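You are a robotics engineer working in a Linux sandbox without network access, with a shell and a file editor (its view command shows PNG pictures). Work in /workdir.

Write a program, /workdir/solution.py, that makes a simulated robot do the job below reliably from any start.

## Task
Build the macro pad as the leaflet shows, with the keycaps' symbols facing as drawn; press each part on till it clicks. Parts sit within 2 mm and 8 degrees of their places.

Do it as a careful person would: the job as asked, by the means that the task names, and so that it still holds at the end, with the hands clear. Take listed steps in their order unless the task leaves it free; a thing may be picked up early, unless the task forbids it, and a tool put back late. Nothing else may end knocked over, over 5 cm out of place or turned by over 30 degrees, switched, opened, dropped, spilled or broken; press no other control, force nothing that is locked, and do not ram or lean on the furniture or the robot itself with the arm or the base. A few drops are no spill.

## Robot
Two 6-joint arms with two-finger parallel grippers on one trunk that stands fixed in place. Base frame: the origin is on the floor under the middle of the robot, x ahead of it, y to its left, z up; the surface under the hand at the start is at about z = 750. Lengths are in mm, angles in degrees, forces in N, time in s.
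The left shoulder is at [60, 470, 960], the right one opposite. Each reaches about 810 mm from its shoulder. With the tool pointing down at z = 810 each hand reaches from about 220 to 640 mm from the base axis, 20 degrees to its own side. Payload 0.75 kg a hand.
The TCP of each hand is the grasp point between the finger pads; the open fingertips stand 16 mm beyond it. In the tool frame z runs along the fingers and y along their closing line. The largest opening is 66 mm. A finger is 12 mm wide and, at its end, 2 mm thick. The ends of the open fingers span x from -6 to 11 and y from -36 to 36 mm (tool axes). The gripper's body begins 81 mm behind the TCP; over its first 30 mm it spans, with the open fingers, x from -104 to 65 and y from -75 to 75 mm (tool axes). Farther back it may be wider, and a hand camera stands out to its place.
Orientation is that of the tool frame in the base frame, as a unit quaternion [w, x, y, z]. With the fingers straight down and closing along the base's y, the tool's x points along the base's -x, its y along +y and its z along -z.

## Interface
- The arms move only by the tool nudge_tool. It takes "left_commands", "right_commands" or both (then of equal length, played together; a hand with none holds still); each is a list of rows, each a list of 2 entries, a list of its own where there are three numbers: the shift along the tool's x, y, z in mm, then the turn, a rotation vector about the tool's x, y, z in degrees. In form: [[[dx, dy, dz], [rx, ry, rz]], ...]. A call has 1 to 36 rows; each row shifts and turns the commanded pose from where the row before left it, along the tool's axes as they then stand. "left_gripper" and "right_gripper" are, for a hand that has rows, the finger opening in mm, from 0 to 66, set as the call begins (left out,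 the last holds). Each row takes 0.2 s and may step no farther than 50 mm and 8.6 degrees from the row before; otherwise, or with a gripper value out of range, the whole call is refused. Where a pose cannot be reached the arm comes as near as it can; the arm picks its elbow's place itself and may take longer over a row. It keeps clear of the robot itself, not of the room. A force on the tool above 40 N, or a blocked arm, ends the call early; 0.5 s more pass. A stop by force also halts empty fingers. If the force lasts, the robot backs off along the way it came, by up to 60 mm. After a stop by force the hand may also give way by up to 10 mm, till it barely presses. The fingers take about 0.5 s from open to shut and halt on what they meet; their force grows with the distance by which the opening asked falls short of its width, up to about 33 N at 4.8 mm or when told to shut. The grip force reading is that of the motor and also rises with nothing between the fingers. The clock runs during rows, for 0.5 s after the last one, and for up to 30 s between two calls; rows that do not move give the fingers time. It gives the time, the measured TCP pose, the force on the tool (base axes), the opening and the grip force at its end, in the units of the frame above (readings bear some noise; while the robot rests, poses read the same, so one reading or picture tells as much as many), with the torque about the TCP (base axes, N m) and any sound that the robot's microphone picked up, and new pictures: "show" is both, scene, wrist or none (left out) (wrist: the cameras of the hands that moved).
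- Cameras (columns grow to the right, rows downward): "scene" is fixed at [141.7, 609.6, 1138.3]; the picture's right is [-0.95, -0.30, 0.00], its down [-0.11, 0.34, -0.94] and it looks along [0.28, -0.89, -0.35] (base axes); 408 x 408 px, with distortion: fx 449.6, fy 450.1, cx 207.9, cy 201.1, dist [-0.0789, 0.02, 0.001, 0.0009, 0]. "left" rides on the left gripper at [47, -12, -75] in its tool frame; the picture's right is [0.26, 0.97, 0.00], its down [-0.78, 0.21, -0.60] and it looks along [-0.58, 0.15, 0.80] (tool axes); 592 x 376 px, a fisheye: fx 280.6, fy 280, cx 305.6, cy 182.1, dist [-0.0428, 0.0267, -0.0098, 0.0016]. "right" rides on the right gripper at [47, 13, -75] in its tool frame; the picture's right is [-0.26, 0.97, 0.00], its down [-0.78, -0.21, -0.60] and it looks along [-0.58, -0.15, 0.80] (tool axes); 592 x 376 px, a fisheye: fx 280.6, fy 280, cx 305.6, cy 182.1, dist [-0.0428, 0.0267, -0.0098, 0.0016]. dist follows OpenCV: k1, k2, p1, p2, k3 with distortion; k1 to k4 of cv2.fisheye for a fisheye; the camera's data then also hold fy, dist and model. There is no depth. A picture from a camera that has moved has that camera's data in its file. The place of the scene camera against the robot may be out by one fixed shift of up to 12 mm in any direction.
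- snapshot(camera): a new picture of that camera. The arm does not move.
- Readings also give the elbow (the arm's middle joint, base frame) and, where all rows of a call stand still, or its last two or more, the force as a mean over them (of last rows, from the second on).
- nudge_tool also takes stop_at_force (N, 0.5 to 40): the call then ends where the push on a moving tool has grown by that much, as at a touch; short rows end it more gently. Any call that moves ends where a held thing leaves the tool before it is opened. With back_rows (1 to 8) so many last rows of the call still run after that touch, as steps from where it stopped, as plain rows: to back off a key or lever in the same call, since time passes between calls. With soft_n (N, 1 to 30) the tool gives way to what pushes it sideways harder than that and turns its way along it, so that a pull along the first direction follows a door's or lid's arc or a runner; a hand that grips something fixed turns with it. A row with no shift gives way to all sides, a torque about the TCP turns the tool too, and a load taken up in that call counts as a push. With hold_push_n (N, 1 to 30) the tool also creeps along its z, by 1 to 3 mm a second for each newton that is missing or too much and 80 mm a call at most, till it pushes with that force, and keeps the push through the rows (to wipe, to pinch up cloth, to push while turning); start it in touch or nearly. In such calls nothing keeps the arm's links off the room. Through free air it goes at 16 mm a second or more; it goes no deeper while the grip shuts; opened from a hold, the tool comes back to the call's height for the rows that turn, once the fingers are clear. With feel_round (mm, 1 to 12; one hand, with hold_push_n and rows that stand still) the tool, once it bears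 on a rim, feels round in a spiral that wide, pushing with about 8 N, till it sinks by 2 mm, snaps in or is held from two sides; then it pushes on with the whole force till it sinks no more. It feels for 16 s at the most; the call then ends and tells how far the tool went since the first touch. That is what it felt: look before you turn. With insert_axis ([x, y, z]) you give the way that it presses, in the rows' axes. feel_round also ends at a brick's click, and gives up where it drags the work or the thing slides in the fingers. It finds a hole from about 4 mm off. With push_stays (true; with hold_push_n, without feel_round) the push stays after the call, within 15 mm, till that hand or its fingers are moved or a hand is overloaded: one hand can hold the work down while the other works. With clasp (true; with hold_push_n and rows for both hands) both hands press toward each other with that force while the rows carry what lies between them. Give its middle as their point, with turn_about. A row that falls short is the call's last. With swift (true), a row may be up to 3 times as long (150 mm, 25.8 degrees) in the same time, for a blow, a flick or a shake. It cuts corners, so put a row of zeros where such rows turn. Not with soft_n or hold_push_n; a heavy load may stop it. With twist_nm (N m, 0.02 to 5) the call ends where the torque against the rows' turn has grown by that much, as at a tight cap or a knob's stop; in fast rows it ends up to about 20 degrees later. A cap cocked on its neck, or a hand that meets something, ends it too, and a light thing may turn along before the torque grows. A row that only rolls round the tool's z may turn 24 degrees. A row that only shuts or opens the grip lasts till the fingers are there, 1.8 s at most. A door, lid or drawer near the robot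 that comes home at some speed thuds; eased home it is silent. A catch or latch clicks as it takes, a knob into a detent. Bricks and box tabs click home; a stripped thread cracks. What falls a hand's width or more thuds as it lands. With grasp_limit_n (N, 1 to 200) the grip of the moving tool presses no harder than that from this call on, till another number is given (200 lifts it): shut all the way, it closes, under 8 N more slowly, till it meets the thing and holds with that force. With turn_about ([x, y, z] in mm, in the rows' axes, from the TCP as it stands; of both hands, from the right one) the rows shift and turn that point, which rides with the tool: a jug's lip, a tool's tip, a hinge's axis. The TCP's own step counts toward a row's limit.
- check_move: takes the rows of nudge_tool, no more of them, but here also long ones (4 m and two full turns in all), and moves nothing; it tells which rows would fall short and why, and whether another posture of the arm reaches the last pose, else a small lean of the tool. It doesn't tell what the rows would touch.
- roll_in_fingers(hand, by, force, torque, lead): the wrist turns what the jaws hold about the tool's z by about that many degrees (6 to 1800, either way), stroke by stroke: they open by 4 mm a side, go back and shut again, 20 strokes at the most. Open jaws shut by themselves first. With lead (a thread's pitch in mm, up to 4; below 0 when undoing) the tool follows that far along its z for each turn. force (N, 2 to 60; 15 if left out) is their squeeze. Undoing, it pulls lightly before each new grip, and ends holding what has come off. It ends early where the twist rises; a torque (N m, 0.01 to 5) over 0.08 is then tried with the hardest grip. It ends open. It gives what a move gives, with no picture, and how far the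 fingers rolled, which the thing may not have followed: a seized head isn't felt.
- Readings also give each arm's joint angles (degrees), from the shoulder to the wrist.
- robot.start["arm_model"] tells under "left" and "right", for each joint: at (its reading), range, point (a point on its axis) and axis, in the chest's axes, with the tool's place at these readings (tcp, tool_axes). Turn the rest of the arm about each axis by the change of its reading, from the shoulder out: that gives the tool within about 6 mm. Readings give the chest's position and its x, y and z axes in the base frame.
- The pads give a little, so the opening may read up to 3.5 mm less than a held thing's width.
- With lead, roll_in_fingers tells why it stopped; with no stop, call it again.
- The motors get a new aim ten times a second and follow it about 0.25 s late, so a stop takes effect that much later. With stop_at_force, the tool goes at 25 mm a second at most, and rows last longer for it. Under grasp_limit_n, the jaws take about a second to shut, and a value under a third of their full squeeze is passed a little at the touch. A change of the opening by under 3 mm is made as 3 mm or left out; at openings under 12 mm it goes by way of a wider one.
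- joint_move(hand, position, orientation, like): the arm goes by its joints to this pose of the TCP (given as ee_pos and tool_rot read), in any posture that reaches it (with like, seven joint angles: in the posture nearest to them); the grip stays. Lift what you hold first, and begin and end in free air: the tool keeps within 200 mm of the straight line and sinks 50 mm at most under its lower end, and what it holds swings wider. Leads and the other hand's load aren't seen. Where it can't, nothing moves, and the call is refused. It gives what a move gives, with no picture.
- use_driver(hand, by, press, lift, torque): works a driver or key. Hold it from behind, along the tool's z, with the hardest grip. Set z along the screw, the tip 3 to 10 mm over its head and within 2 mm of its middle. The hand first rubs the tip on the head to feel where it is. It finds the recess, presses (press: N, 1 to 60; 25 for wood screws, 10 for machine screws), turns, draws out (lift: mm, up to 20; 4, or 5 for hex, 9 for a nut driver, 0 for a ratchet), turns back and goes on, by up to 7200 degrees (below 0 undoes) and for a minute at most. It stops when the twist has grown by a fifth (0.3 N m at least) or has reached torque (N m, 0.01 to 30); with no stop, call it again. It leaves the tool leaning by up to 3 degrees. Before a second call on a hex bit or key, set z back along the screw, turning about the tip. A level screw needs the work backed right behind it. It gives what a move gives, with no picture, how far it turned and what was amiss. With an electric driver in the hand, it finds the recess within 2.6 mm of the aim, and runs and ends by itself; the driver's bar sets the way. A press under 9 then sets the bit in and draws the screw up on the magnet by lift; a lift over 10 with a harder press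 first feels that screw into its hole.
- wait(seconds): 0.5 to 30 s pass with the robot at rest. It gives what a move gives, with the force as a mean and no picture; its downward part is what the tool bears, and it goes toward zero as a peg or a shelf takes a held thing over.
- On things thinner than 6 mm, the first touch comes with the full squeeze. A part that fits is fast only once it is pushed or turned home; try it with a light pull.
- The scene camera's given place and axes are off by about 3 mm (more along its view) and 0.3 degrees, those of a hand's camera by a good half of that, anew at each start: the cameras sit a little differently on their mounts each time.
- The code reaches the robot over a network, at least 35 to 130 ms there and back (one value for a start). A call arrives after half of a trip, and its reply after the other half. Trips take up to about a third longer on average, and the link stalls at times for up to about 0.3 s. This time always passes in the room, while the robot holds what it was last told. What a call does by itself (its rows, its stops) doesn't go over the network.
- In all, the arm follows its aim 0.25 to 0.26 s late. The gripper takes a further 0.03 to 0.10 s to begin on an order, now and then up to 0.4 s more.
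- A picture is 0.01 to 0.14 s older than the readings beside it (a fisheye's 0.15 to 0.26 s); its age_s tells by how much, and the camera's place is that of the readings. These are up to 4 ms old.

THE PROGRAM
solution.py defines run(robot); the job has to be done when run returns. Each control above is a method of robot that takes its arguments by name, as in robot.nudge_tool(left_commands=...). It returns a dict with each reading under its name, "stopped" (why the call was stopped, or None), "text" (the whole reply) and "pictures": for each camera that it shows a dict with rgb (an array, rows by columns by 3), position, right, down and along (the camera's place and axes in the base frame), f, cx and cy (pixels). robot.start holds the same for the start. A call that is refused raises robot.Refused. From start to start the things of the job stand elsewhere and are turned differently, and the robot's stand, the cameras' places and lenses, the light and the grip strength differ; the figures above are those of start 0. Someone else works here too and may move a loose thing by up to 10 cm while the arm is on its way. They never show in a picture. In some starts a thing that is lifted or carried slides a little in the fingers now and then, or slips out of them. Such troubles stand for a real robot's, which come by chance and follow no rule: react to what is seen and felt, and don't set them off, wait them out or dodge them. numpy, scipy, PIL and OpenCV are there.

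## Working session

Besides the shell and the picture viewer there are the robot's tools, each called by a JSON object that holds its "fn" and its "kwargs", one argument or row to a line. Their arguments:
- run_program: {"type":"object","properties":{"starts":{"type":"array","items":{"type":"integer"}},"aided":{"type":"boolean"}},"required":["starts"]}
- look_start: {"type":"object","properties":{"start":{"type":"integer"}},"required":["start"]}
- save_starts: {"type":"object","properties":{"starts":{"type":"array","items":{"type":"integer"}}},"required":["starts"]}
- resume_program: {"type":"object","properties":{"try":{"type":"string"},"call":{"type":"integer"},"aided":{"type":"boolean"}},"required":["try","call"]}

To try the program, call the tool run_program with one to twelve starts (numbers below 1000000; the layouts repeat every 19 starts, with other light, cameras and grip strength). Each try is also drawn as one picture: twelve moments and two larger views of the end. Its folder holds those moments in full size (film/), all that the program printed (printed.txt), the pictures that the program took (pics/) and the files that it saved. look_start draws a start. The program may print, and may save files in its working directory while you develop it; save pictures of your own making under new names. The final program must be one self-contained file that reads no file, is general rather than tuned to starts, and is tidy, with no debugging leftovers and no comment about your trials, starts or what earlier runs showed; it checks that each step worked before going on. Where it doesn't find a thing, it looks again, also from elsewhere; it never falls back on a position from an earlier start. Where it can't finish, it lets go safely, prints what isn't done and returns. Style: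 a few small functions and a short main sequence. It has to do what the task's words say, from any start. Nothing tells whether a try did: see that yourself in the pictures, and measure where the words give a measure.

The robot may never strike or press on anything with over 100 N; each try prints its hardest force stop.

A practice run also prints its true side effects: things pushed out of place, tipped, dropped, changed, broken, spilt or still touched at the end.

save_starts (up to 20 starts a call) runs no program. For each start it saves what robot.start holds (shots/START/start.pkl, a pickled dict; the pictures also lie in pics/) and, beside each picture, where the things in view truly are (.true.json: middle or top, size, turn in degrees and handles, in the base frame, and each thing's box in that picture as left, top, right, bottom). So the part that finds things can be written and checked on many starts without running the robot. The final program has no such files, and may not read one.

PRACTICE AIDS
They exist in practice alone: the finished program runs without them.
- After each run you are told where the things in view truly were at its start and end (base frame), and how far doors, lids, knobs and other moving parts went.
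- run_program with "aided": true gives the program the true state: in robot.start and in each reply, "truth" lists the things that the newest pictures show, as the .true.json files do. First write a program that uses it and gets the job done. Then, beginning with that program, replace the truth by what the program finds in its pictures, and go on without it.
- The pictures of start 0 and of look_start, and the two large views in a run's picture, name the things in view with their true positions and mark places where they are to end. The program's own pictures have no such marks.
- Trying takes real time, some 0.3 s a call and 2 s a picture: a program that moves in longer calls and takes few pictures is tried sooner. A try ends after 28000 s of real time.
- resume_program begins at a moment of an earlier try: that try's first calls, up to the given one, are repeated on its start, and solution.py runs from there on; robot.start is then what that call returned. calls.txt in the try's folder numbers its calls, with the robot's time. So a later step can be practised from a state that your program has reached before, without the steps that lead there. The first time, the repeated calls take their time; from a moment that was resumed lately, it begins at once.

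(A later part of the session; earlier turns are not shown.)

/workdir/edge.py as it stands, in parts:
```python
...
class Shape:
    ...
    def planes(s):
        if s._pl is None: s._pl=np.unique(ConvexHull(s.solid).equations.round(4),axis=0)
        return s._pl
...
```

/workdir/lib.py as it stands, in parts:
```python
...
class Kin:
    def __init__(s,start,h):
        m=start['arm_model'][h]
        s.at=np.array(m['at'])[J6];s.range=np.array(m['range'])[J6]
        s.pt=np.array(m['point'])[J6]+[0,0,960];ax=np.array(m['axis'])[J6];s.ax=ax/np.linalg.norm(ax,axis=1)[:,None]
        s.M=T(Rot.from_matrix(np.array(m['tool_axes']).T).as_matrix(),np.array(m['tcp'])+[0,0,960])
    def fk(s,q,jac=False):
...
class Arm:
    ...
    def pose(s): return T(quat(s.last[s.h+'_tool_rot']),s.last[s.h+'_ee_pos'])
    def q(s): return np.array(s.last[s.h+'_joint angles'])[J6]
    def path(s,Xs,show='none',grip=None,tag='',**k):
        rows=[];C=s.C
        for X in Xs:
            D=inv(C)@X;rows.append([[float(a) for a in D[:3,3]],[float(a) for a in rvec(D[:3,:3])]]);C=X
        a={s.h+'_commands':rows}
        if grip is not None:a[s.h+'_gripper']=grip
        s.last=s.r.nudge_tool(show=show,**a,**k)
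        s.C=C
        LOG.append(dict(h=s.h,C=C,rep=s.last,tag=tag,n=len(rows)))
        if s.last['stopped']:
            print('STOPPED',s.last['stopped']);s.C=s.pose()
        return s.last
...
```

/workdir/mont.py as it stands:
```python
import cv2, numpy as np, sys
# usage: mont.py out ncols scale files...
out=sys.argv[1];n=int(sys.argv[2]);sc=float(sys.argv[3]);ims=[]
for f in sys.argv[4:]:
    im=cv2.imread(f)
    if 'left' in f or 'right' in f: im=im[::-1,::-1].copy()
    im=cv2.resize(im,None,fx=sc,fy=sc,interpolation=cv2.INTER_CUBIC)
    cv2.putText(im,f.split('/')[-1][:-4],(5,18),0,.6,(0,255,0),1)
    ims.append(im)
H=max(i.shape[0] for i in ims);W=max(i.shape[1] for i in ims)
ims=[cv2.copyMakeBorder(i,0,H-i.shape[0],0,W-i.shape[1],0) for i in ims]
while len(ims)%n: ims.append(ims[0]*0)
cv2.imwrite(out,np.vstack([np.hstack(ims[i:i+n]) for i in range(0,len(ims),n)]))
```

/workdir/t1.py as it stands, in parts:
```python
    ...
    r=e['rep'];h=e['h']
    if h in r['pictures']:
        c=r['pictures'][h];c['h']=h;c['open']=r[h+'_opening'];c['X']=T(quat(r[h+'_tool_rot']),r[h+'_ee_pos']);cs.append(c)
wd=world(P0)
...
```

View /workdir/v/p.png

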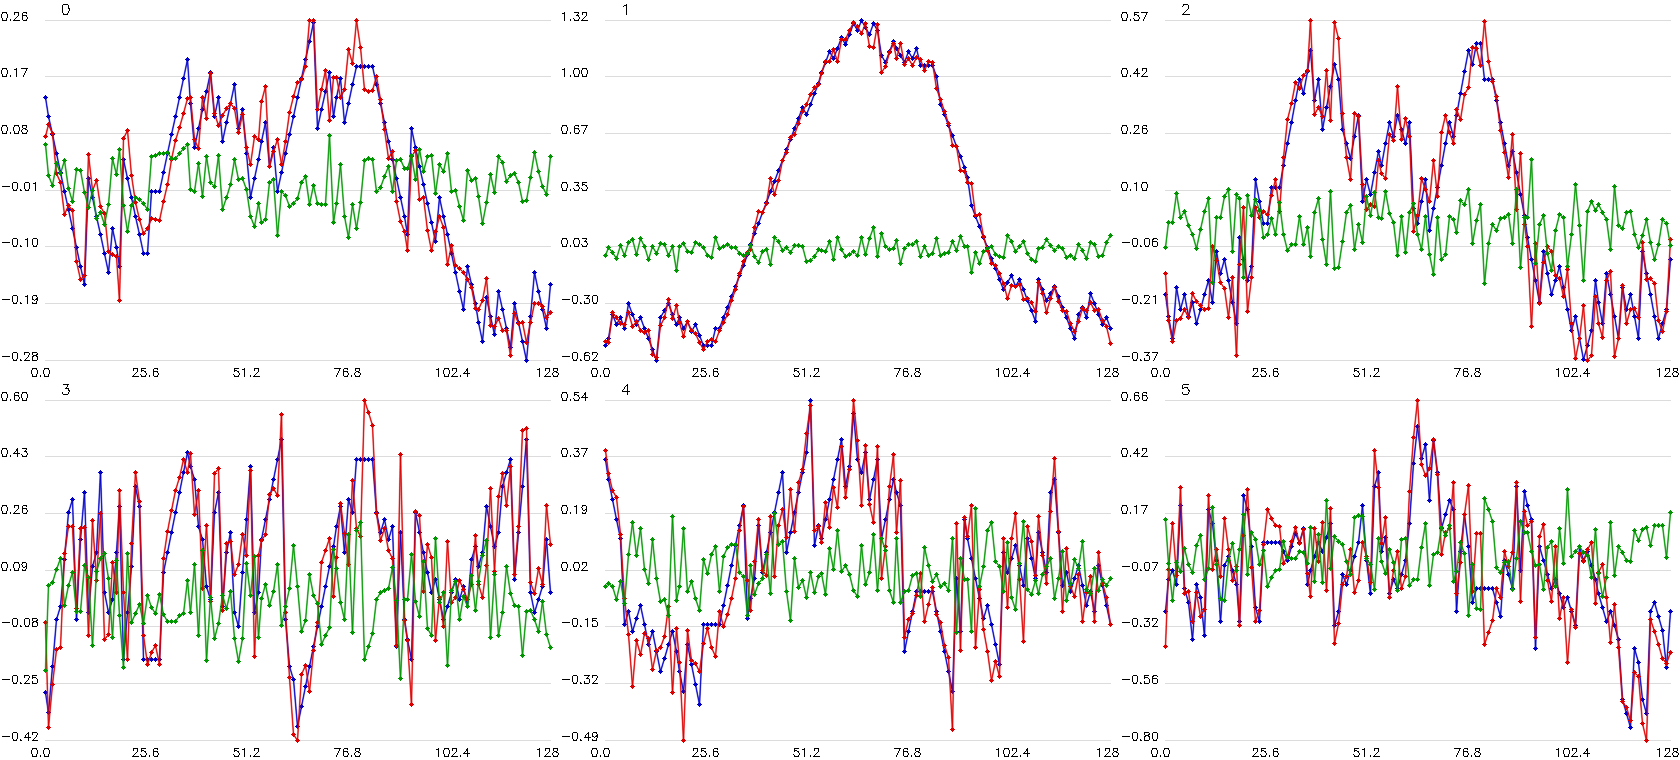

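```bash
cd /workdir && cat > core.py <<'E'
import cv2
import numpy as np
from numpy.linalg import inv, norm
from scipy.spatial import ConvexHull
from scipy.spatial.transform import Rotation
np.set_printoptions(suppress=True, precision=2, linewidth=200)
cv2.setNumThreads(1)

def rot(v): return cv2.Rodrigues(np.radians(np.asarray(v, float)))[0]
def rvec(R): return np.degrees(Rotation.from_matrix(R).as_rotvec())
def pose(p=(0, 0, 0), R=np.eye(3)):
    M = np.eye(4); M[:3, :3] = R; M[:3, 3] = p
    return M
def twist(v): return pose(v[:3], rot(v[3:]))
def untwist(M): return np.r_[M[:3, 3], rvec(M[:3, :3])]
def apply(M, P): return np.asarray(P, float) @ M[:3, :3].T + M[:3, 3]
def shifted(M, d): return pose(M[:3, 3] + d, M[:3, :3])
def gap(A, B): return np.r_[A[:3, 3] - B[:3, 3], rvec(A[:3, :3] @ B[:3, :3].T)]
def nudged(M, v): return pose(M[:3, 3] + v[:3], rot(v[3:]) @ M[:3, :3])
UP = np.array([0., 0, 1])
DOWN = np.diag([-1., 1, -1])
def side(h, tilt):
    sg = 1 if h == 'right' else -1
    return rot([sg * tilt, 0, 0]) @ rot([0, 0, -90 * sg]) @ DOWN

def ring(a, b, z, r=0., at=(0, 0)):
    out = []
    for k, (sx, sy) in enumerate([(1, 1), (-1, 1), (-1, -1), (1, -1)]):
        for t in np.radians(90 * k + np.linspace(0, 90, 4 if r else 1)):
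            out.append([at[0] + sx * (a / 2 - r) + r * np.cos(t), at[1] + sy * (b / 2 - r) + r * np.sin(t), z])
    return np.array(out)
def circle(d, z, at=(0, 0), n=24):
    t = np.arange(n) * 2 * np.pi / n
    return np.c_[at[0] + d / 2 * np.cos(t), at[1] + d / 2 * np.sin(t), np.full(n, z)]
def polygon(pts, z): return np.c_[np.array(pts, float), np.full(len(pts), z)]

class Shape:
    def __init__(s, solid, marks=(), outline=True):
        s.solid, s.outline = np.vstack(solid), outline
        s.planes = np.unique(ConvexHull(s.solid).equations.round(4), axis=0)
        s.marks = np.array([(a, b) for m in marks for a, b in zip(m, np.roll(m, -1, 0))]).reshape(-1, 2, 3)
        s.middle = (s.solid.max(0) + s.solid.min(0)) / 2
        s.radius = norm(s.solid - s.middle, axis=1).max()
    def edges(s, eye):
        if not s.outline: return s.marks
        d = s.solid - eye
        w = (s.middle - eye) / norm(s.middle - eye)
        a = np.cross(w, [1, .1, .01]); b = np.cross(w, a)
        flat = np.c_[d @ a, d @ b] / (d @ w)[:, None] * 1000
        h = s.solid[cv2.convexHull(flat.astype(np.float32), returnPoints=False).ravel()]
        return np.vstack([s.marks, np.stack([h, np.roll(h, -1, 0)], 1)])
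    def hides(s, eye, P, margin):
        a = s.planes[:, :3] @ eye + s.planes[:, 3] - margin
        b = (P - eye) @ s.planes[:, :3].T
        t = -a / np.where(np.abs(b) < 1e-9, 1e-9, b)
        return np.where(b < 0, t, 0).max(1).clip(0) < np.where(b >= 0, t, 1).min(1).clip(None, 1)

class Thing:
    def __init__(s, name, shape, at=None, margin=.7):
        s.name, s.shape, s.at, s.margin = name, shape, at, margin

HOLES = [(x, 23.5 + 19.05 * (1.5 - k)) for x in (6, -37) for k in range(4)]
SLOT = (42, 23.5)
SHAFTS = [(22, -47), (-29, -47)]
PAD = Shape([ring(114, 150, -1.5, 5.7), ring(114, 150, -15, 5.7)],
            [ring(114, 150, 0, 5.7), ring(3.8, 13.1, 0, at=SLOT)] + [ring(14.45, 14.45, 0, at=h) for h in HOLES], False)
SWITCH = Shape([ring(15.4, 15.4, 7.6), ring(15.4, 15.4, 9.5), ring(11.75, 11.75, 14.6)], [ring(6.4, 6.4, 14.6)])
def cap(*symbol):
    return Shape([ring(17.8, 17.8, 0, 2.2), ring(17.8, 17.8, 4.8, 2.2), ring(14.5, 14.5, 11.7, 2.2)], [polygon(np.array(p)[:, :2], 11.7) for p in symbol])
def arrows(s): return [[(3.77, s * y), (-3.77, s * y), (0, s * (y - 4.27))] for y in (4.27, 0)]
a, b = 3.5, .84
CAPS = dict(red=cap(circle(6.64, 0, n=16)), orange=cap(ring(6.06, 6.06, 0)),
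            yellow=cap(*[ring(6.1, 1.84, 0, at=(0, y)) for y in (1.75, -1.75)]),
            green=cap([(3.3, 2.64), (-3.3, 2.64), (0, -4.23)]), teal=cap(*arrows(-1)), blue=cap(*arrows(1)),
            purple=cap(ring(2.15, 7.54, 0)),
            white=cap([(a, b), (b, b), (b, a), (-b, a), (-b, b), (-a, b), (-a, -b), (-b, -b), (-b, -a), (b, -a), (b, -b), (a, -b)]))
def knob(d, h): return Shape([circle(d, 0), circle(d, h - .7), circle(d - 1.4, h)])
GOLD, SILVER = knob(18.8, 17), knob(28.7, 17.4)
DISPLAY = Shape([ring(14.8, 45, 0), ring(14.8, 45, -10)], [ring(11.9, 40, 0)])
FING = np.array([[-1.5,0,16],[8,0,16],[-1.5,2,16],[8,2,16],[-26,6,-57],[-26,30,-57],[19,4,-38],[29,5,-50],[32,20,-54],[30,38,-52],[0,36,-40],[30,5,-80],[30,40,-80],[-26,40,-80],[-26,6,-80]])
FINGERS = [Shape([FING * [1, s, 1]]) for s in (1, -1)]

class View:
    def __init__(s, pic, at):
        s.pic, s.at, s.rgb = pic, at, pic['rgb']
        s.f, s.c, s.k = np.array([pic['f'], pic['fy']]), np.array([pic['cx'], pic['cy']]), pic['dist']
        im = np.sqrt(s.rgb.astype(np.float32) + 4) * 16
        y = im.mean(2, keepdims=True)
        s.img = cv2.GaussianBlur(y + 2 * (im - y), (0, 0), .7)
    def bend(s, t):
        u = t * t
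        return 1 + u * (s.k[0] + u * (s.k[1] + u * (s.k[2] + u * s.k[3])))
    def project(s, P):
        P = apply(inv(s.at), P)
        r = np.hypot(P[..., :1], P[..., 1:2]) + 1e-9
        t = np.arctan2(r, P[..., 2:])
        return s.c + s.f * P[..., :2] * t * s.bend(t) / r
    def inside(s, uv):
        return (uv > 4).all(-1) & (uv < np.array(s.rgb.shape[1::-1]) - 5).all(-1) & (norm(uv - s.c, axis=-1) < 270)
    def samples(s, things, others):
        eye = s.at[:3, 3]; out = []
        for t in things:
            m = apply(t.at, t.shape.middle) - eye
            if norm(m) > 300 or m @ s.at[:3, 2] < .4 * norm(m) - t.shape.radius: continue
            E = apply(t.at, t.shape.edges(apply(inv(t.at), eye)))
            uv = s.project(E)
            L = norm(uv[:, 1] - uv[:, 0], axis=1)
            n = np.maximum(L // 2.5, L > 1.2).astype(int)
            k = np.repeat(np.arange(len(E)), n)
            f = (np.arange(n.sum()) - np.repeat(np.cumsum(n) - n, n) + .5) / n[k]
            D = E[k, 1] - E[k, 0]
            P = E[k, 0] + D * f[:, None]
            ok = s.inside(s.project(P))
            for o in things + others:
                c = apply(o.at, o.shape.middle) - eye
                if o is not t and ok.any() and norm(c / norm(c) - m / norm(m)) < 1.3 * ((o.shape.radius + 2) / norm(c) + t.shape.radius / norm(m)):
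                    Mi = inv(o.at)
                    ok[ok] = ~o.shape.hides(apply(Mi, eye), apply(Mi, P[ok]), o.margin)
            out.append(np.hstack([P[ok], D[ok] / norm(D[ok], axis=1)[:, None]]))
        out = np.vstack(out + [np.zeros((0, 6))])
        return out[:, :3], out[:, 3:]
    def seek(s, uv, nor, reach):
        tan = nor[:, ::-1] * [1, -1]
        d = np.arange(-reach - 1.5, reach + 1.6, .5)
        prof = 0
        for o in (-1, 0, 1):
            g = (uv[:, None] + o * tan[:, None] + d[None, :, None] * nor[:, None]).astype(np.float32)
            prof = prof + cv2.remap(s.img, g, None, cv2.INTER_LINEAR) / 3
        g = norm(prof[:, 2:] - prof[:, :-2], axis=2); d = d[2:-2]
        m = g[:, 1:-1]
        score = np.where((m >= g[:, :-2]) & (m > g[:, 2:]), np.minimum(m, 25) ** .7 * np.exp(-.5 * (d / (.6 * reach)) ** 2), 0)
        i, k = np.arange(len(uv)), score.argmax(1)
        a, b, c = g[i, k], g[i, k + 1], g[i, k + 2]
        off = d[k] + np.clip(.25 * (a - c) / np.minimum(a - 2 * b + c, -1e-6), -.5, .5)
        return off, np.where((score[i, k] > 0) & (b > 3), np.minimum(b / 12, 1), 0)
    def align(s, things, others, frame, sigma, reaches=(10, 7, 5, 3, 2)):
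        """world shift D of things; returns D, share of edges matched, count"""
        x = np.zeros(6); prior = np.diag(1 / np.array(sigma, float) ** 2); Fi = inv(frame)
        move = lambda x: frame @ twist(x) @ Fi
        for reach in reaches:
            D = move(x)
            P, A = s.samples([Thing(t.name, t.shape, D @ t.at, t.margin) for t in things], others)
            if len(P) < 8: return np.eye(4), 0, 0
            uv = s.project(P)
            nor = (s.project(P + .1 * A) - uv)[:, ::-1] * [1, -1]
            nor /= norm(nor, axis=1)[:, None] + 1e-9
            off, w = s.seek(uv, nor, reach)
            P = apply(inv(D), P)
            miss = lambda x: ((s.project(apply(move(x), P)) - uv) * nor).sum(1) - off
            r = miss(x)
            J = np.array([(miss(x + .01 * e) - r) / .01 for e in np.eye(6)]).T
            for _ in range(4):
                c = w ** 2 / (1 + (r / (reach / 4)) ** 2) / (.5 + reach / 5) ** 2
                step = -np.linalg.solve(J.T @ (J * c[:, None]) + prior, J.T @ (c * r) + prior @ x)
                x, r = x + step, r + J @ step
        s.last = s.project(apply(move(x), P)); s.H = J.T @ (J * c[:, None]) + prior
        return move(x), np.mean((np.abs(r) < .7) & (w > 0)), len(r)
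    def draw(s, name, things, others=(), sc=2):
        im = cv2.resize((255 * (s.rgb[:, :, ::-1] / 255.) ** .7).astype(np.uint8), None, fx=sc, fy=sc, interpolation=cv2.INTER_CUBIC)
        for u in s.project(s.samples(list(things), list(others))[0]):
            cv2.circle(im, tuple(np.round(((u + .5) * sc - .5) * 16).astype(int).tolist()), 9, (0, 255, 0), -1, cv2.LINE_AA, 4)
        cv2.imwrite(name, im[::-1, ::-1])

J6 = [0, 1, 3, 4, 5, 6]
class Chain:
    def __init__(s, m):
        s.at, s.range = np.array(m['at'])[J6], np.array(m['range'])[J6]
        s.points = np.array(m['point'])[J6] + [0, 0, 960]
        s.axes = np.array(m['axis'])[J6]; s.axes /= norm(s.axes, axis=1)[:, None]
        s.tool = pose(np.array(m['tcp']) + [0, 0, 960], Rotation.from_matrix(np.array(m['tool_axes']).T).as_matrix())
    def forward(s, q):
        A, W, P = np.eye(4), [], []
        for axis, point, turn in zip(s.axes, s.points, q - s.at):
            W.append(A[:3, :3] @ axis); P.append(apply(A, point))
            R = rot(axis * turn); A = A @ pose(point - R @ point, R)
        A = A @ s.tool
        return A, np.vstack([np.radians(np.cross(W, A[:3, 3] - P)).T, np.transpose(W)])
    def inverse(s, X, q):
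        for _ in range(60):
            A, J = s.forward(q); e = gap(X, A)
            if np.abs(e).max() < 1e-3: return q, True
            d = np.linalg.solve(J.T @ J + 1e-4 * np.eye(6), J.T @ e)
            q = q + d * min(1, 15 / np.abs(d).max()); q[2] = max(q[2], 2)
        return q, False

def nominal_mount(h):
    s = 1 if h == 'right' else -1
    R = np.array([[-.257 * s, .966, 0], [-.777, -.206 * s, -.596], [-.576, -.153 * s, .803]]).T
    return pose([47, 12.5 * s, -75.3], Rotation.from_matrix(R).as_matrix())
STIFF = np.array([80, 80, 80, 40, 20, 20]) * 2.8
LOG = []
class Hand:
    def __init__(s, robot, side, start=None):
        s.robot, s.side, s.reply = robot, side, robot.start
        s.chain = Chain((start or robot.start)['arm_model'][side])
        s.aim = s.read(); s.mount = nominal_mount(side); s.error = np.zeros(6)
        s.lag = np.array([[.12, .4, .2, .05, .1, .05], [-.12, -1.0, -.3, -.05, -.1, -.05]])
    def get(s, k): return s.reply[s.side + '_' + k]
    def read(s): return pose(s.get('ee_pos'), Rotation.from_quat(np.roll(s.get('tool_rot'), -1)).as_matrix())
    def true(s): return nudged(s.read(), s.error)
    def joints(s, X=None):
        q = np.array(s.get('joint angles'))[J6]
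        return s.chain.inverse(s.read() if X is None else X, q)[0]
    def play(s, aims, grip=None, show='none', **k):
        rows = []
        for X in aims:
            d = untwist(inv(s.aim) @ X); rows.append([d[:3].tolist(), d[3:].tolist()]); s.aim = X
        k[s.side + '_commands'] = rows
        if grip is not None: k[s.side + '_gripper'] = grip
        s.reply = s.robot.nudge_tool(show=show, **k)
        LOG.append(dict(h=s.side, C=s.aim, rep=s.reply, n=len(rows)))
        if s.reply['stopped']:
            print('STOPPED', s.reply['stopped']); s.aim = s.read()
        for l in s.reply['text'].split('\n'):
            if not l.startswith(('left', 'right', 'clock', 'chest')): print('   TEXT', l[:300])
        return s.reply
    def to_read(s, X): return pose(X[:3, 3] - s.error[:3], rot(s.error[3:]).T @ X[:3, :3])
    def go(s, X, step=30, still=1, raw=False, **k):
        d = gap(X if raw else s.to_read(X), s.aim)
        n = int(max(1, np.ceil(norm(d[:3]) / step), np.ceil(norm(d[3:]) / 7)))
        aims = [nudged(s.aim, d * min(i / n, 1)) for i in range(1, n + still + 1)]
        while len(aims) > 36:
            s.play(aims[:30]); aims = aims[30:]
        return s.play(aims, **k)
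    def settle(s, X, tol=(.4, .4, .8), point=(0, 0, 16), tries=10, **k):
        """bring point of tool to where it is at X"""
        R = s.to_read(X); goal = s.joints(R); miss = lambda: apply(s.read(), point) - apply(R, point)
        log = []
        for n in range(tries):
            q = s.joints(); e = goal - q
            if (np.abs(miss()) < tol).all() and norm(gap(R, s.read())[3:]) < 1.2: break
            c = s.joints(s.aim)
            J = s.chain.forward(q)[1]
            big = norm(J[:3] * e, axis=0) + .6 * np.abs(e) > .3
            way = (e < 0).astype(int)
            new = np.where(big, goal + s.lag[way, range(6)], q + s.lag.mean(0))
            s.go(s.chain.forward(new)[0], step=10, still=0, raw=True, **k)
            s.lag[way, range(6)] += np.where(big, .6 * (goal - s.joints()), 0).clip(-.25, .25)
            log.append(np.round(miss(), 1).tolist())
        print('  settle', len(log), log[-4:], s.lag.ravel())
    def fingers(s, X):
        return [Thing('finger', f, X @ pose([0, sg * s.get('opening') / 2, 0]), 2.) for f, sg in zip(FINGERS, (1, -1))]
    def look(s, things, held=(), reaches=(10, 7, 5, 3, 2), sigma=(4, 4, 4, 2, 2, 2)):
        pic = s.robot.snapshot(camera=s.side)['pictures'][s.side]
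        X = s.true(); v = View(pic, X @ s.mount)
        v.blockers = s.fingers(X) + [Thing(t.name, t.shape, X @ g, 1.5) for t, g in held]
        D, q, n = v.align(things, v.blockers, pose(apply(X, [0, 0, 30])), sigma, reaches)
        v.at = inv(D) @ v.at; X = inv(D) @ X
        for b in v.blockers: b.at = inv(D) @ b.at
        s.error = gap(X, s.read()); v.q = q
        LOG.append(dict(h=s.side, pic=pic, W=v.at, open=s.get('opening'), X=s.read(), q=q, things={t.name: t.at for t in things}))
        print('  look', round(q, 2), n, s.error)
        return v
    def force_aim(s, F, X=None):
        q = s.joints(X); J = s.chain.forward(q)[1]
        return s.chain.forward(q + s.lag.mean(0) + np.degrees(np.degrees(J[:3]).T @ F / 1000 / STIFF))[0]

def world0():
    W = dict(pad=Thing('pad', PAD, pose([395, -90, 775.8])))
    for i in range(8): W[f's{i}'] = Thing(f's{i}', SWITCH, pose([435 - 60 * (i // 4), 125.3 - 35 * (i % 4), 759]))
    for k, v in dict(orange=[447,-203],white=[387,-203],blue=[327,-203],teal=[447,-252],purple=[387,-252],yellow=[327,-252],red=[387,-301],green=[447,-301]).items():
        W[k] = Thing(k, CAPS[k], pose(v + [758]))
    W['gold'] = Thing('gold', GOLD, pose([310.2, 59.7, 758])); W['silver'] = Thing('silver', SILVER, pose([310.2, 114.8, 758]))
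    W['display'] = Thing('display', DISPLAY, pose([297, -70, 774.3]))
    return W
E
cat > solution.py <<'E'
import sys,pickle
sys.path.insert(0,'/workdir')
from core import *
def run(robot):
    r=Hand(robot,'right');l=Hand(robot,'left');W=world0()
    l.error=np.array([1,2.4,5,-1,2.3,3.8])
    r.go(pose([300,-280,970],DOWN))
    S=side('left',30)
    l.go(pose([400,60,900],S))
    s=W['s3']
    def at(p,R=S,tip=(0,0,16)): return pose(np.array(p)-R@tip,R)
    p=s.at[:3,3]
    l.go(at(p+[0,0,45]),grip=30)
    v=l.look(list(W.values()));v.draw('a0.png',W.values(),v.blockers)
    l.settle(at(p+[0,0,22]),tol=1)
    v=l.look(list(W.values()));v.draw('a1.png',W.values(),v.blockers)
    l.settle(at(p+[0,-2,8],tip=(-1.5,0,16)))
    v=l.look(list(W.values()));v.draw('a2.png',W.values(),v.blockers)
    print('tip',apply(l.true(),[-1.5,0,16])-p)
    l.play([l.aim]*4,grip=0);print(l.get('opening'),l.get('finger_force'))
    del W['s3']
    v=l.look(list(W.values()));v.draw('a3.png',[s]+list(W.values()),v.blockers)
    G=inv(l.true())@s.at
    l.go(shifted(l.true(),[0,0,30]),step=8);print(l.get('opening'),l.get('finger_force'))
    v=l.look(list(W.values()),[(s,G)])
    s.at=l.true()@G
    D,q,n=v.align([s],v.blockers[:2],s.at,(1,1,1,3,3,3),(5,3,2));print(q,n,untwist(inv(s.at)@D@s.at))
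    s.at=D@s.at;v.draw('a4.png',[s]+list(W.values()),v.blockers[:2]);G=inv(l.true())@s.at
    # view from the other hand
    l.go(shifted(l.true(),[-80,0,90]))
    X=l.true()@G
    r.go(pose(X[:3,3]+[0,-150,30],side('right',90)),grip=66)
    r.go(pose(X[:3,3]+[0,-50,-5],side('right',100)),show='both')
    r.go(pose(X[:3,3]+[0,-40,0],side('right',120)),show='both')
    pickle.dump(LOG,open('log.pkl','wb'))
E
```

```text
(no output)
```

{"fn": "run_program", "kwargs": {
  "starts": [0],
  "aided": true
}}

```text
start 0: the program ran to its end; ended at 28 s after 22 calls; force stops 2, the hardest at 45 N; side effects: pad switch3 is still touched; pad board is still touched; picture: runs/009_start0/film.png
truly, at the start (base frame, mm): key switch middle [435.0, 125.0, 768.0], turned -90.0 degrees; key switch middle [435.0, 90.0, 768.0], turned -90.0 degrees; key switch middle [435.0, 55.0, 768.0], turned -90.0 degrees; key switch middle [435.0, 20.0, 768.0], turned -90.0 degrees; key switch middle [375.0, 125.0, 768.0], turned -90.0 degrees; key switch middle [375.0, 90.0, 768.0], turned -90.0 degrees; key switch middle [375.0, 55.0, 768.0], turned -90.0 degrees; key switch middle [375.0, 20.0, 768.0], turned -90.0 degrees; red keycap middle [387.0, -301.0, 764.0], turned -90.0 degrees; orange keycap middle [447.0, -203.0, 764.0], turned -90.0 degrees; yellow keycap middle [327.0, -252.0, 764.0], turned -90.0 degrees; green keycap middle [447.0, -301.0, 764.0], turned -90.0 degrees; teal keycap middle [447.0, -252.0, 764.0], turned -90.0 degrees; blue keycap middle [327.0, -203.0, 764.0], turned -90.0 degrees; purple keycap middle [387.0, -252.0, 764.0], turned -90.0 degrees; white keycap middle [387.0, -203.0, 764.0], turned -90.0 degrees
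truly, at the end (base frame, mm): key switch middle [435.0, 125.0, 768.0], turned -90.0 degrees; key switch middle [435.0, 90.0, 768.0], turned -90.0 degrees; key switch middle [435.0, 55.0, 768.0], turned -90.0 degrees; key switch middle [351.0, 23.0, 869.0], turned -90.0 degrees; key switch middle [375.0, 125.0, 768.0], turned -90.0 degrees; key switch middle [375.0, 90.0, 768.0], turned -90.0 degrees; key switch middle [375.0, 55.0, 768.0], turned -90.0 degrees; key switch middle [375.0, 20.0, 768.0], turned -90.0 degrees; yellow keycap middle [327.0, -252.0, 764.0], turned -90.0 degrees; blue keycap middle [323.0, -197.0, 764.0], turned -89.0 degrees; white keycap middle [394.0, -201.0, 764.0], turned -86.0 degrees; large knob middle [310.0, 115.0, 766.0], turned -90.0 degrees; small knob middle [310.0, 60.0, 766.0], turned -90.0 degrees; small display middle [297.0, -70.0, 767.0], turned -90.0 degrees; macro pad case middle [395.0, -90.0, 774.0], turned -90.0 degrees; grey project board middle [375.0, -90.0, 761.0], turned -90.0 degrees
  look 0.89 682 [ 1.18  2.54  5.12 -1.07  2.29  3.97]
  settle 3 [[-1.5, -0.3, 0.4], [-1.2, -0.4, -0.1], [0.3, -0.8, 0.7]] [ 0.12  0.47  0.2  -0.1   0.1   0.05 -0.2  -1.   -0.29 -0.12 -0.31  0.08]
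  look 0.86 673 [ 1.32  2.52  4.78 -0.93  2.47  4.26]
  settle 5 [[-0.2, 0.4, -1.4], [0.6, 0.3, -1.2], [0.1, 0.9, -2.0], [-0.0, -0.3, 0.1]] [ 0.13  0.38  0.34 -0.06 -0.22  0.05 -0.16 -1.31 -0.19  0.07 -0.2  -0.03]
  look 0.81 646 [ 1.42  2.39  4.83 -1.03  2.34  4.1 ]
tip [ 0.08 -2.42  8.13]
14.0 33.0
  look 0.87 428 [ 1.58  2.52  4.86 -1.14  2.38  4.12]
14.0 32.3
  look 0.86 421 [ 1.21  2.25  5.23 -1.06  2.21  4.07]
0.6808510638297872 47 [ 0.42  0.16 -0.66  0.97  0.66  1.  ]
STOPPED stopped in row 4 (right hand): the force on the tool passed its limit at 40 N (the readings are from after the stop); the commanded pose is now the measured one
   TEXT stops so far: 1, the hardest at 40 N
   TEXT stopped in row 4 (right hand): the force on the tool passed its limit at 40 N (the readings are from after the stop); the commanded pose is now the measured one
STOPPED stopped in row 2 (right hand): the force on the tool passed its limit at 45 N (the readings are from after the stop); the commanded pose is now the measured one
   TEXT stops so far: 2, the hardest at 45 N
   TEXT stopped in row 2 (right hand): the force on the tool passed its limit at 45 N (the readings are from after the stop); the commanded pose is now the measured one
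```

```bash
cd /workdir && cd runs/009_start0 && python3 ../../mont.py ../../v/m.png 2 0.75 a1.png a2.png a3.png a4.png; cat calls.txt | tail -8
```

```text
15 17.3 s nudge_tool
16 17.4 s snapshot
17 19.0 s nudge_tool
18 19.1 s snapshot
19 20.9 s nudge_tool
20 25.3 s nudge_tool
21 26.6 s nudge_tool
22 27.7 s nudge_tool
```

View /workdir/v/m.png

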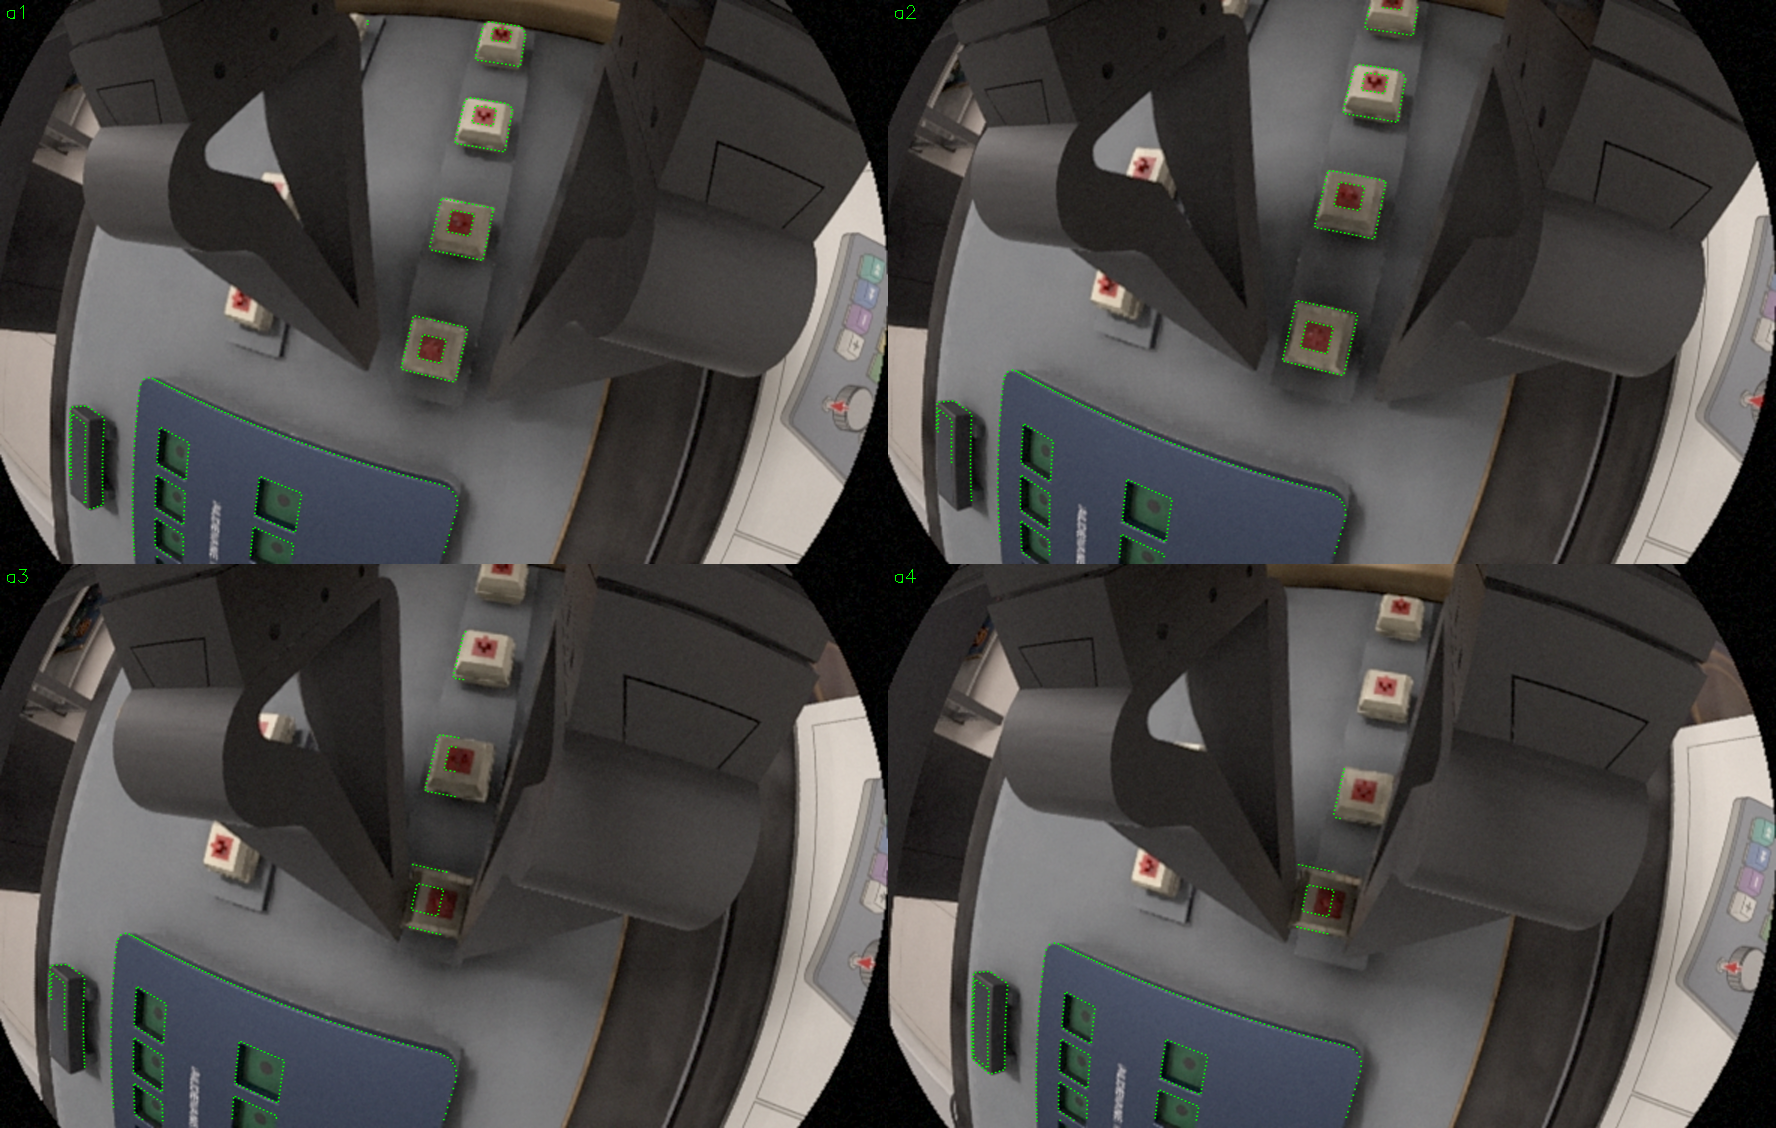

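View /workdir/runs/009_start0/film.png

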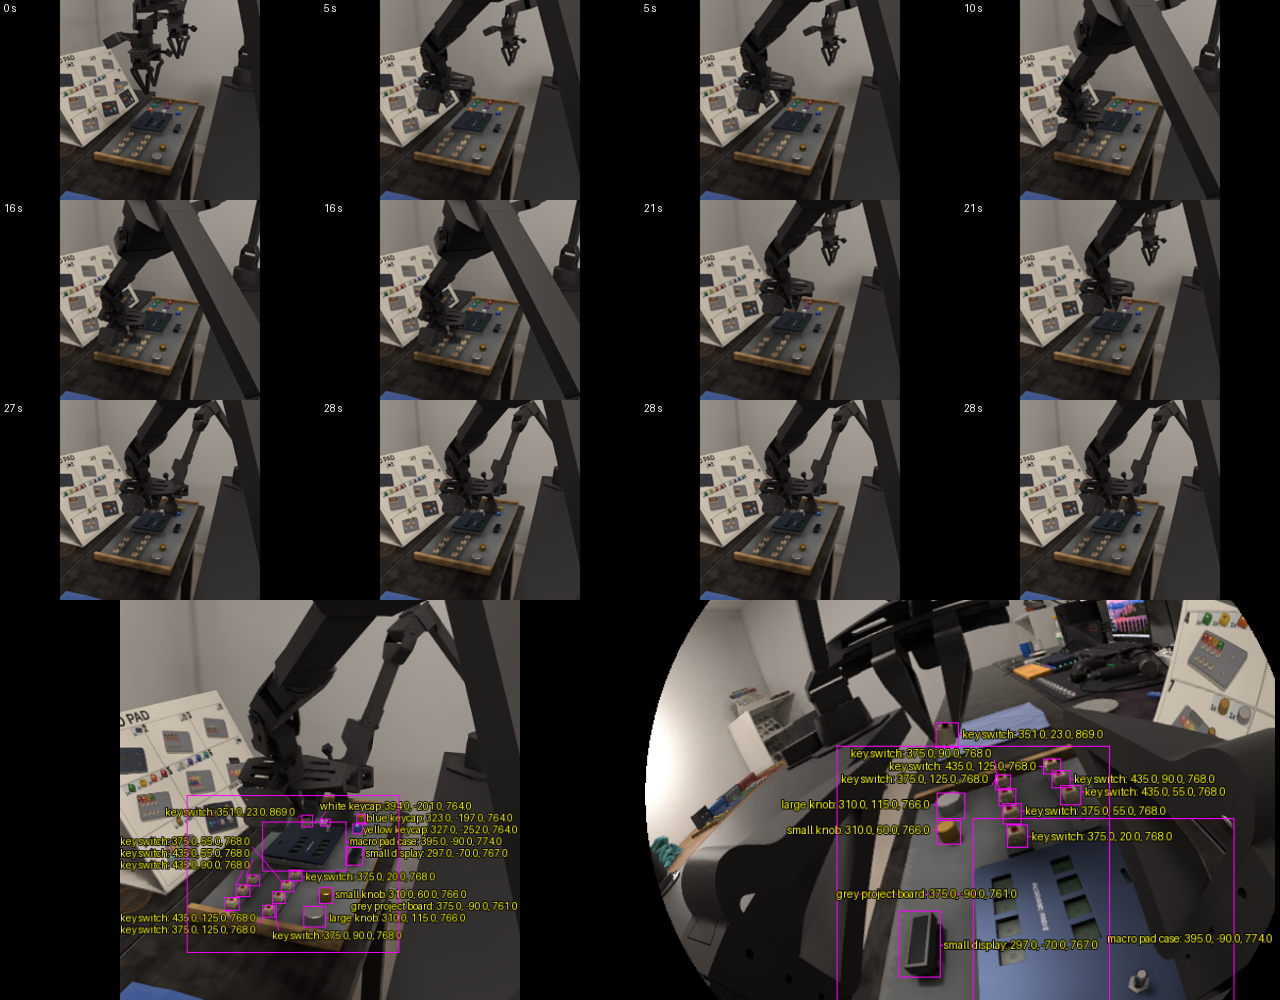

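```bash
cd /workdir && ls runs/009_start0/pics/*.png; cat runs/009_start0/pics/022_right.true.json 2>/dev/null | head -c 3000; cat > crop.py <<'E'
import cv2, numpy as np, sys
# crop.py out scale file x0 y0 x1 y1 (coords in flipped picture) ...
out=sys.argv[1];sc=float(sys.argv[2]);a=sys.argv[3:];ims=[]
for i in range(0,len(a),5):
    im=cv2.imread(a[i])
    if 'left' in a[i] or 'right' in a[i]: im=im[::-1,::-1]
    x0,y0,x1,y1=map(int,a[i+1:i+5])
    im=(255*(im/255.)**.65).astype(np.uint8)
    ims.append(cv2.resize(im[y0:y1,x0:x1],None,fx=sc,fy=sc,interpolation=cv2.INTER_CUBIC))
H=max(i.shape[0] for i in ims)
cv2.imwrite(out,np.hstack([cv2.copyMakeBorder(i,0,H-i.shape[0],0,4,0) for i in ims]))
E
cd runs/009_start0/pics; python3 /workdir/mont.py /workdir/v/m.png 2 1.5 02*right.png
```

```text
runs/009_start0/pics/000_left.png
runs/009_start0/pics/000_right.png
runs/009_start0/pics/000_scene.png
runs/009_start0/pics/005_left.png
runs/009_start0/pics/009_left.png
runs/009_start0/pics/016_left.png
runs/009_start0/pics/019_left.png
runs/009_start0/pics/021_left.png
runs/009_start0/pics/025_right.png
runs/009_start0/pics/025_scene.png
runs/009_start0/pics/026_right.png
runs/009_start0/pics/026_scene.png
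```

View /workdir/v/m.png

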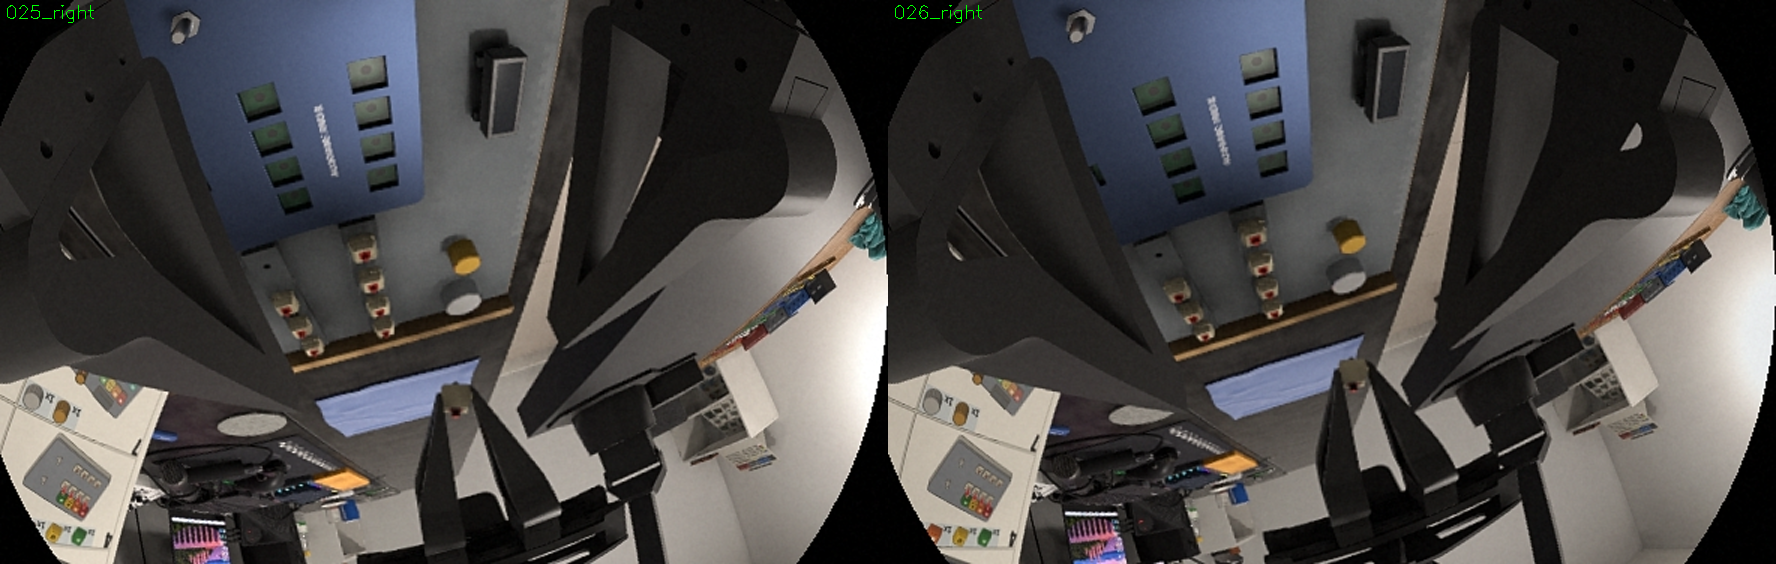

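```bash
cd /workdir && P=runs/009_start0/pics; python3 crop.py v/m.png 5 $P/016_left.png 230 170 350 290 $P/019_left.png 230 170 350 290 $P/021_left.png 230 170 350 290; python3 crop.py v/m2.png 8 $P/025_right.png 265 235 345 315 $P/025_right.png 150 140 270 250; head -c 2500 $P/*.true.json; cat runs/009_start0/printed.txt | tail -5 | cut -c1-300
```

```text
   TEXT stops so far: 1, the hardest at 40 N
   TEXT stopped in row 4 (right hand): the force on the tool passed its limit at 40 N (the readings are from after the stop); the commanded pose is now the measured one
STOPPED stopped in row 2 (right hand): the force on the tool passed its limit at 45 N (the readings are from after the stop); the commanded pose is now the measured one
   TEXT stops so far: 2, the hardest at 45 N
   TEXT stopped in row 2 (right hand): the force on the tool passed its limit at 45 N (the readings are from after the stop); the commanded pose is now the measured onehead: cannot open 'runs/009_start0/pics/*.true.json' for reading: No such file or directory
```

View /workdir/v/m.png

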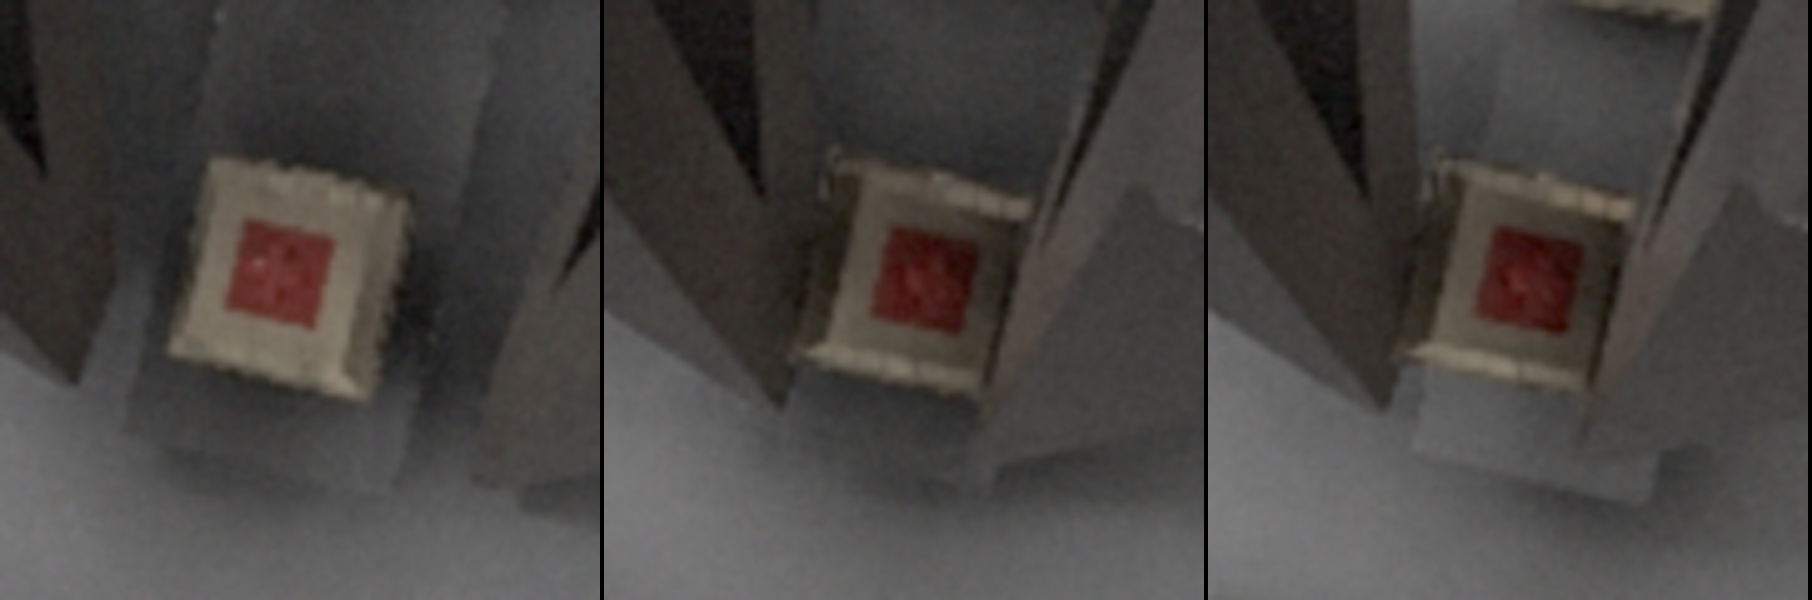

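View /workdir/v/m2.png

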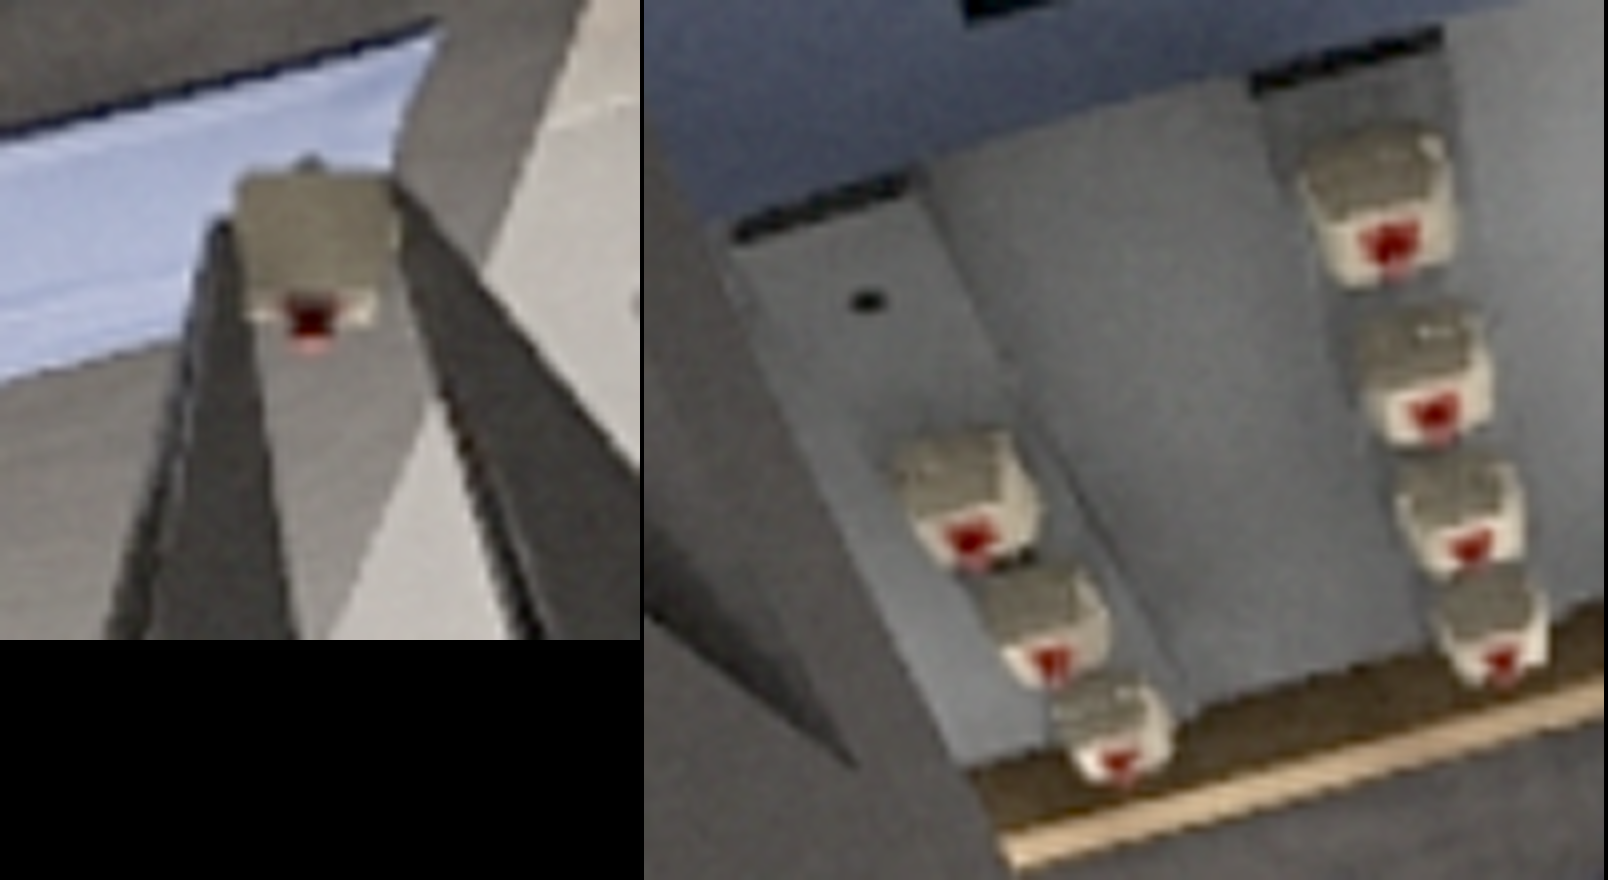

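```bash
cd /workdir && cat > solution.py <<'E'
def run(robot):
    for c in ('left','scene','right'):
        r=robot.snapshot(camera=c)
        for t in r['truth']: print(c,t)
    print(r['text'])
E
```

```text
(no output)
```

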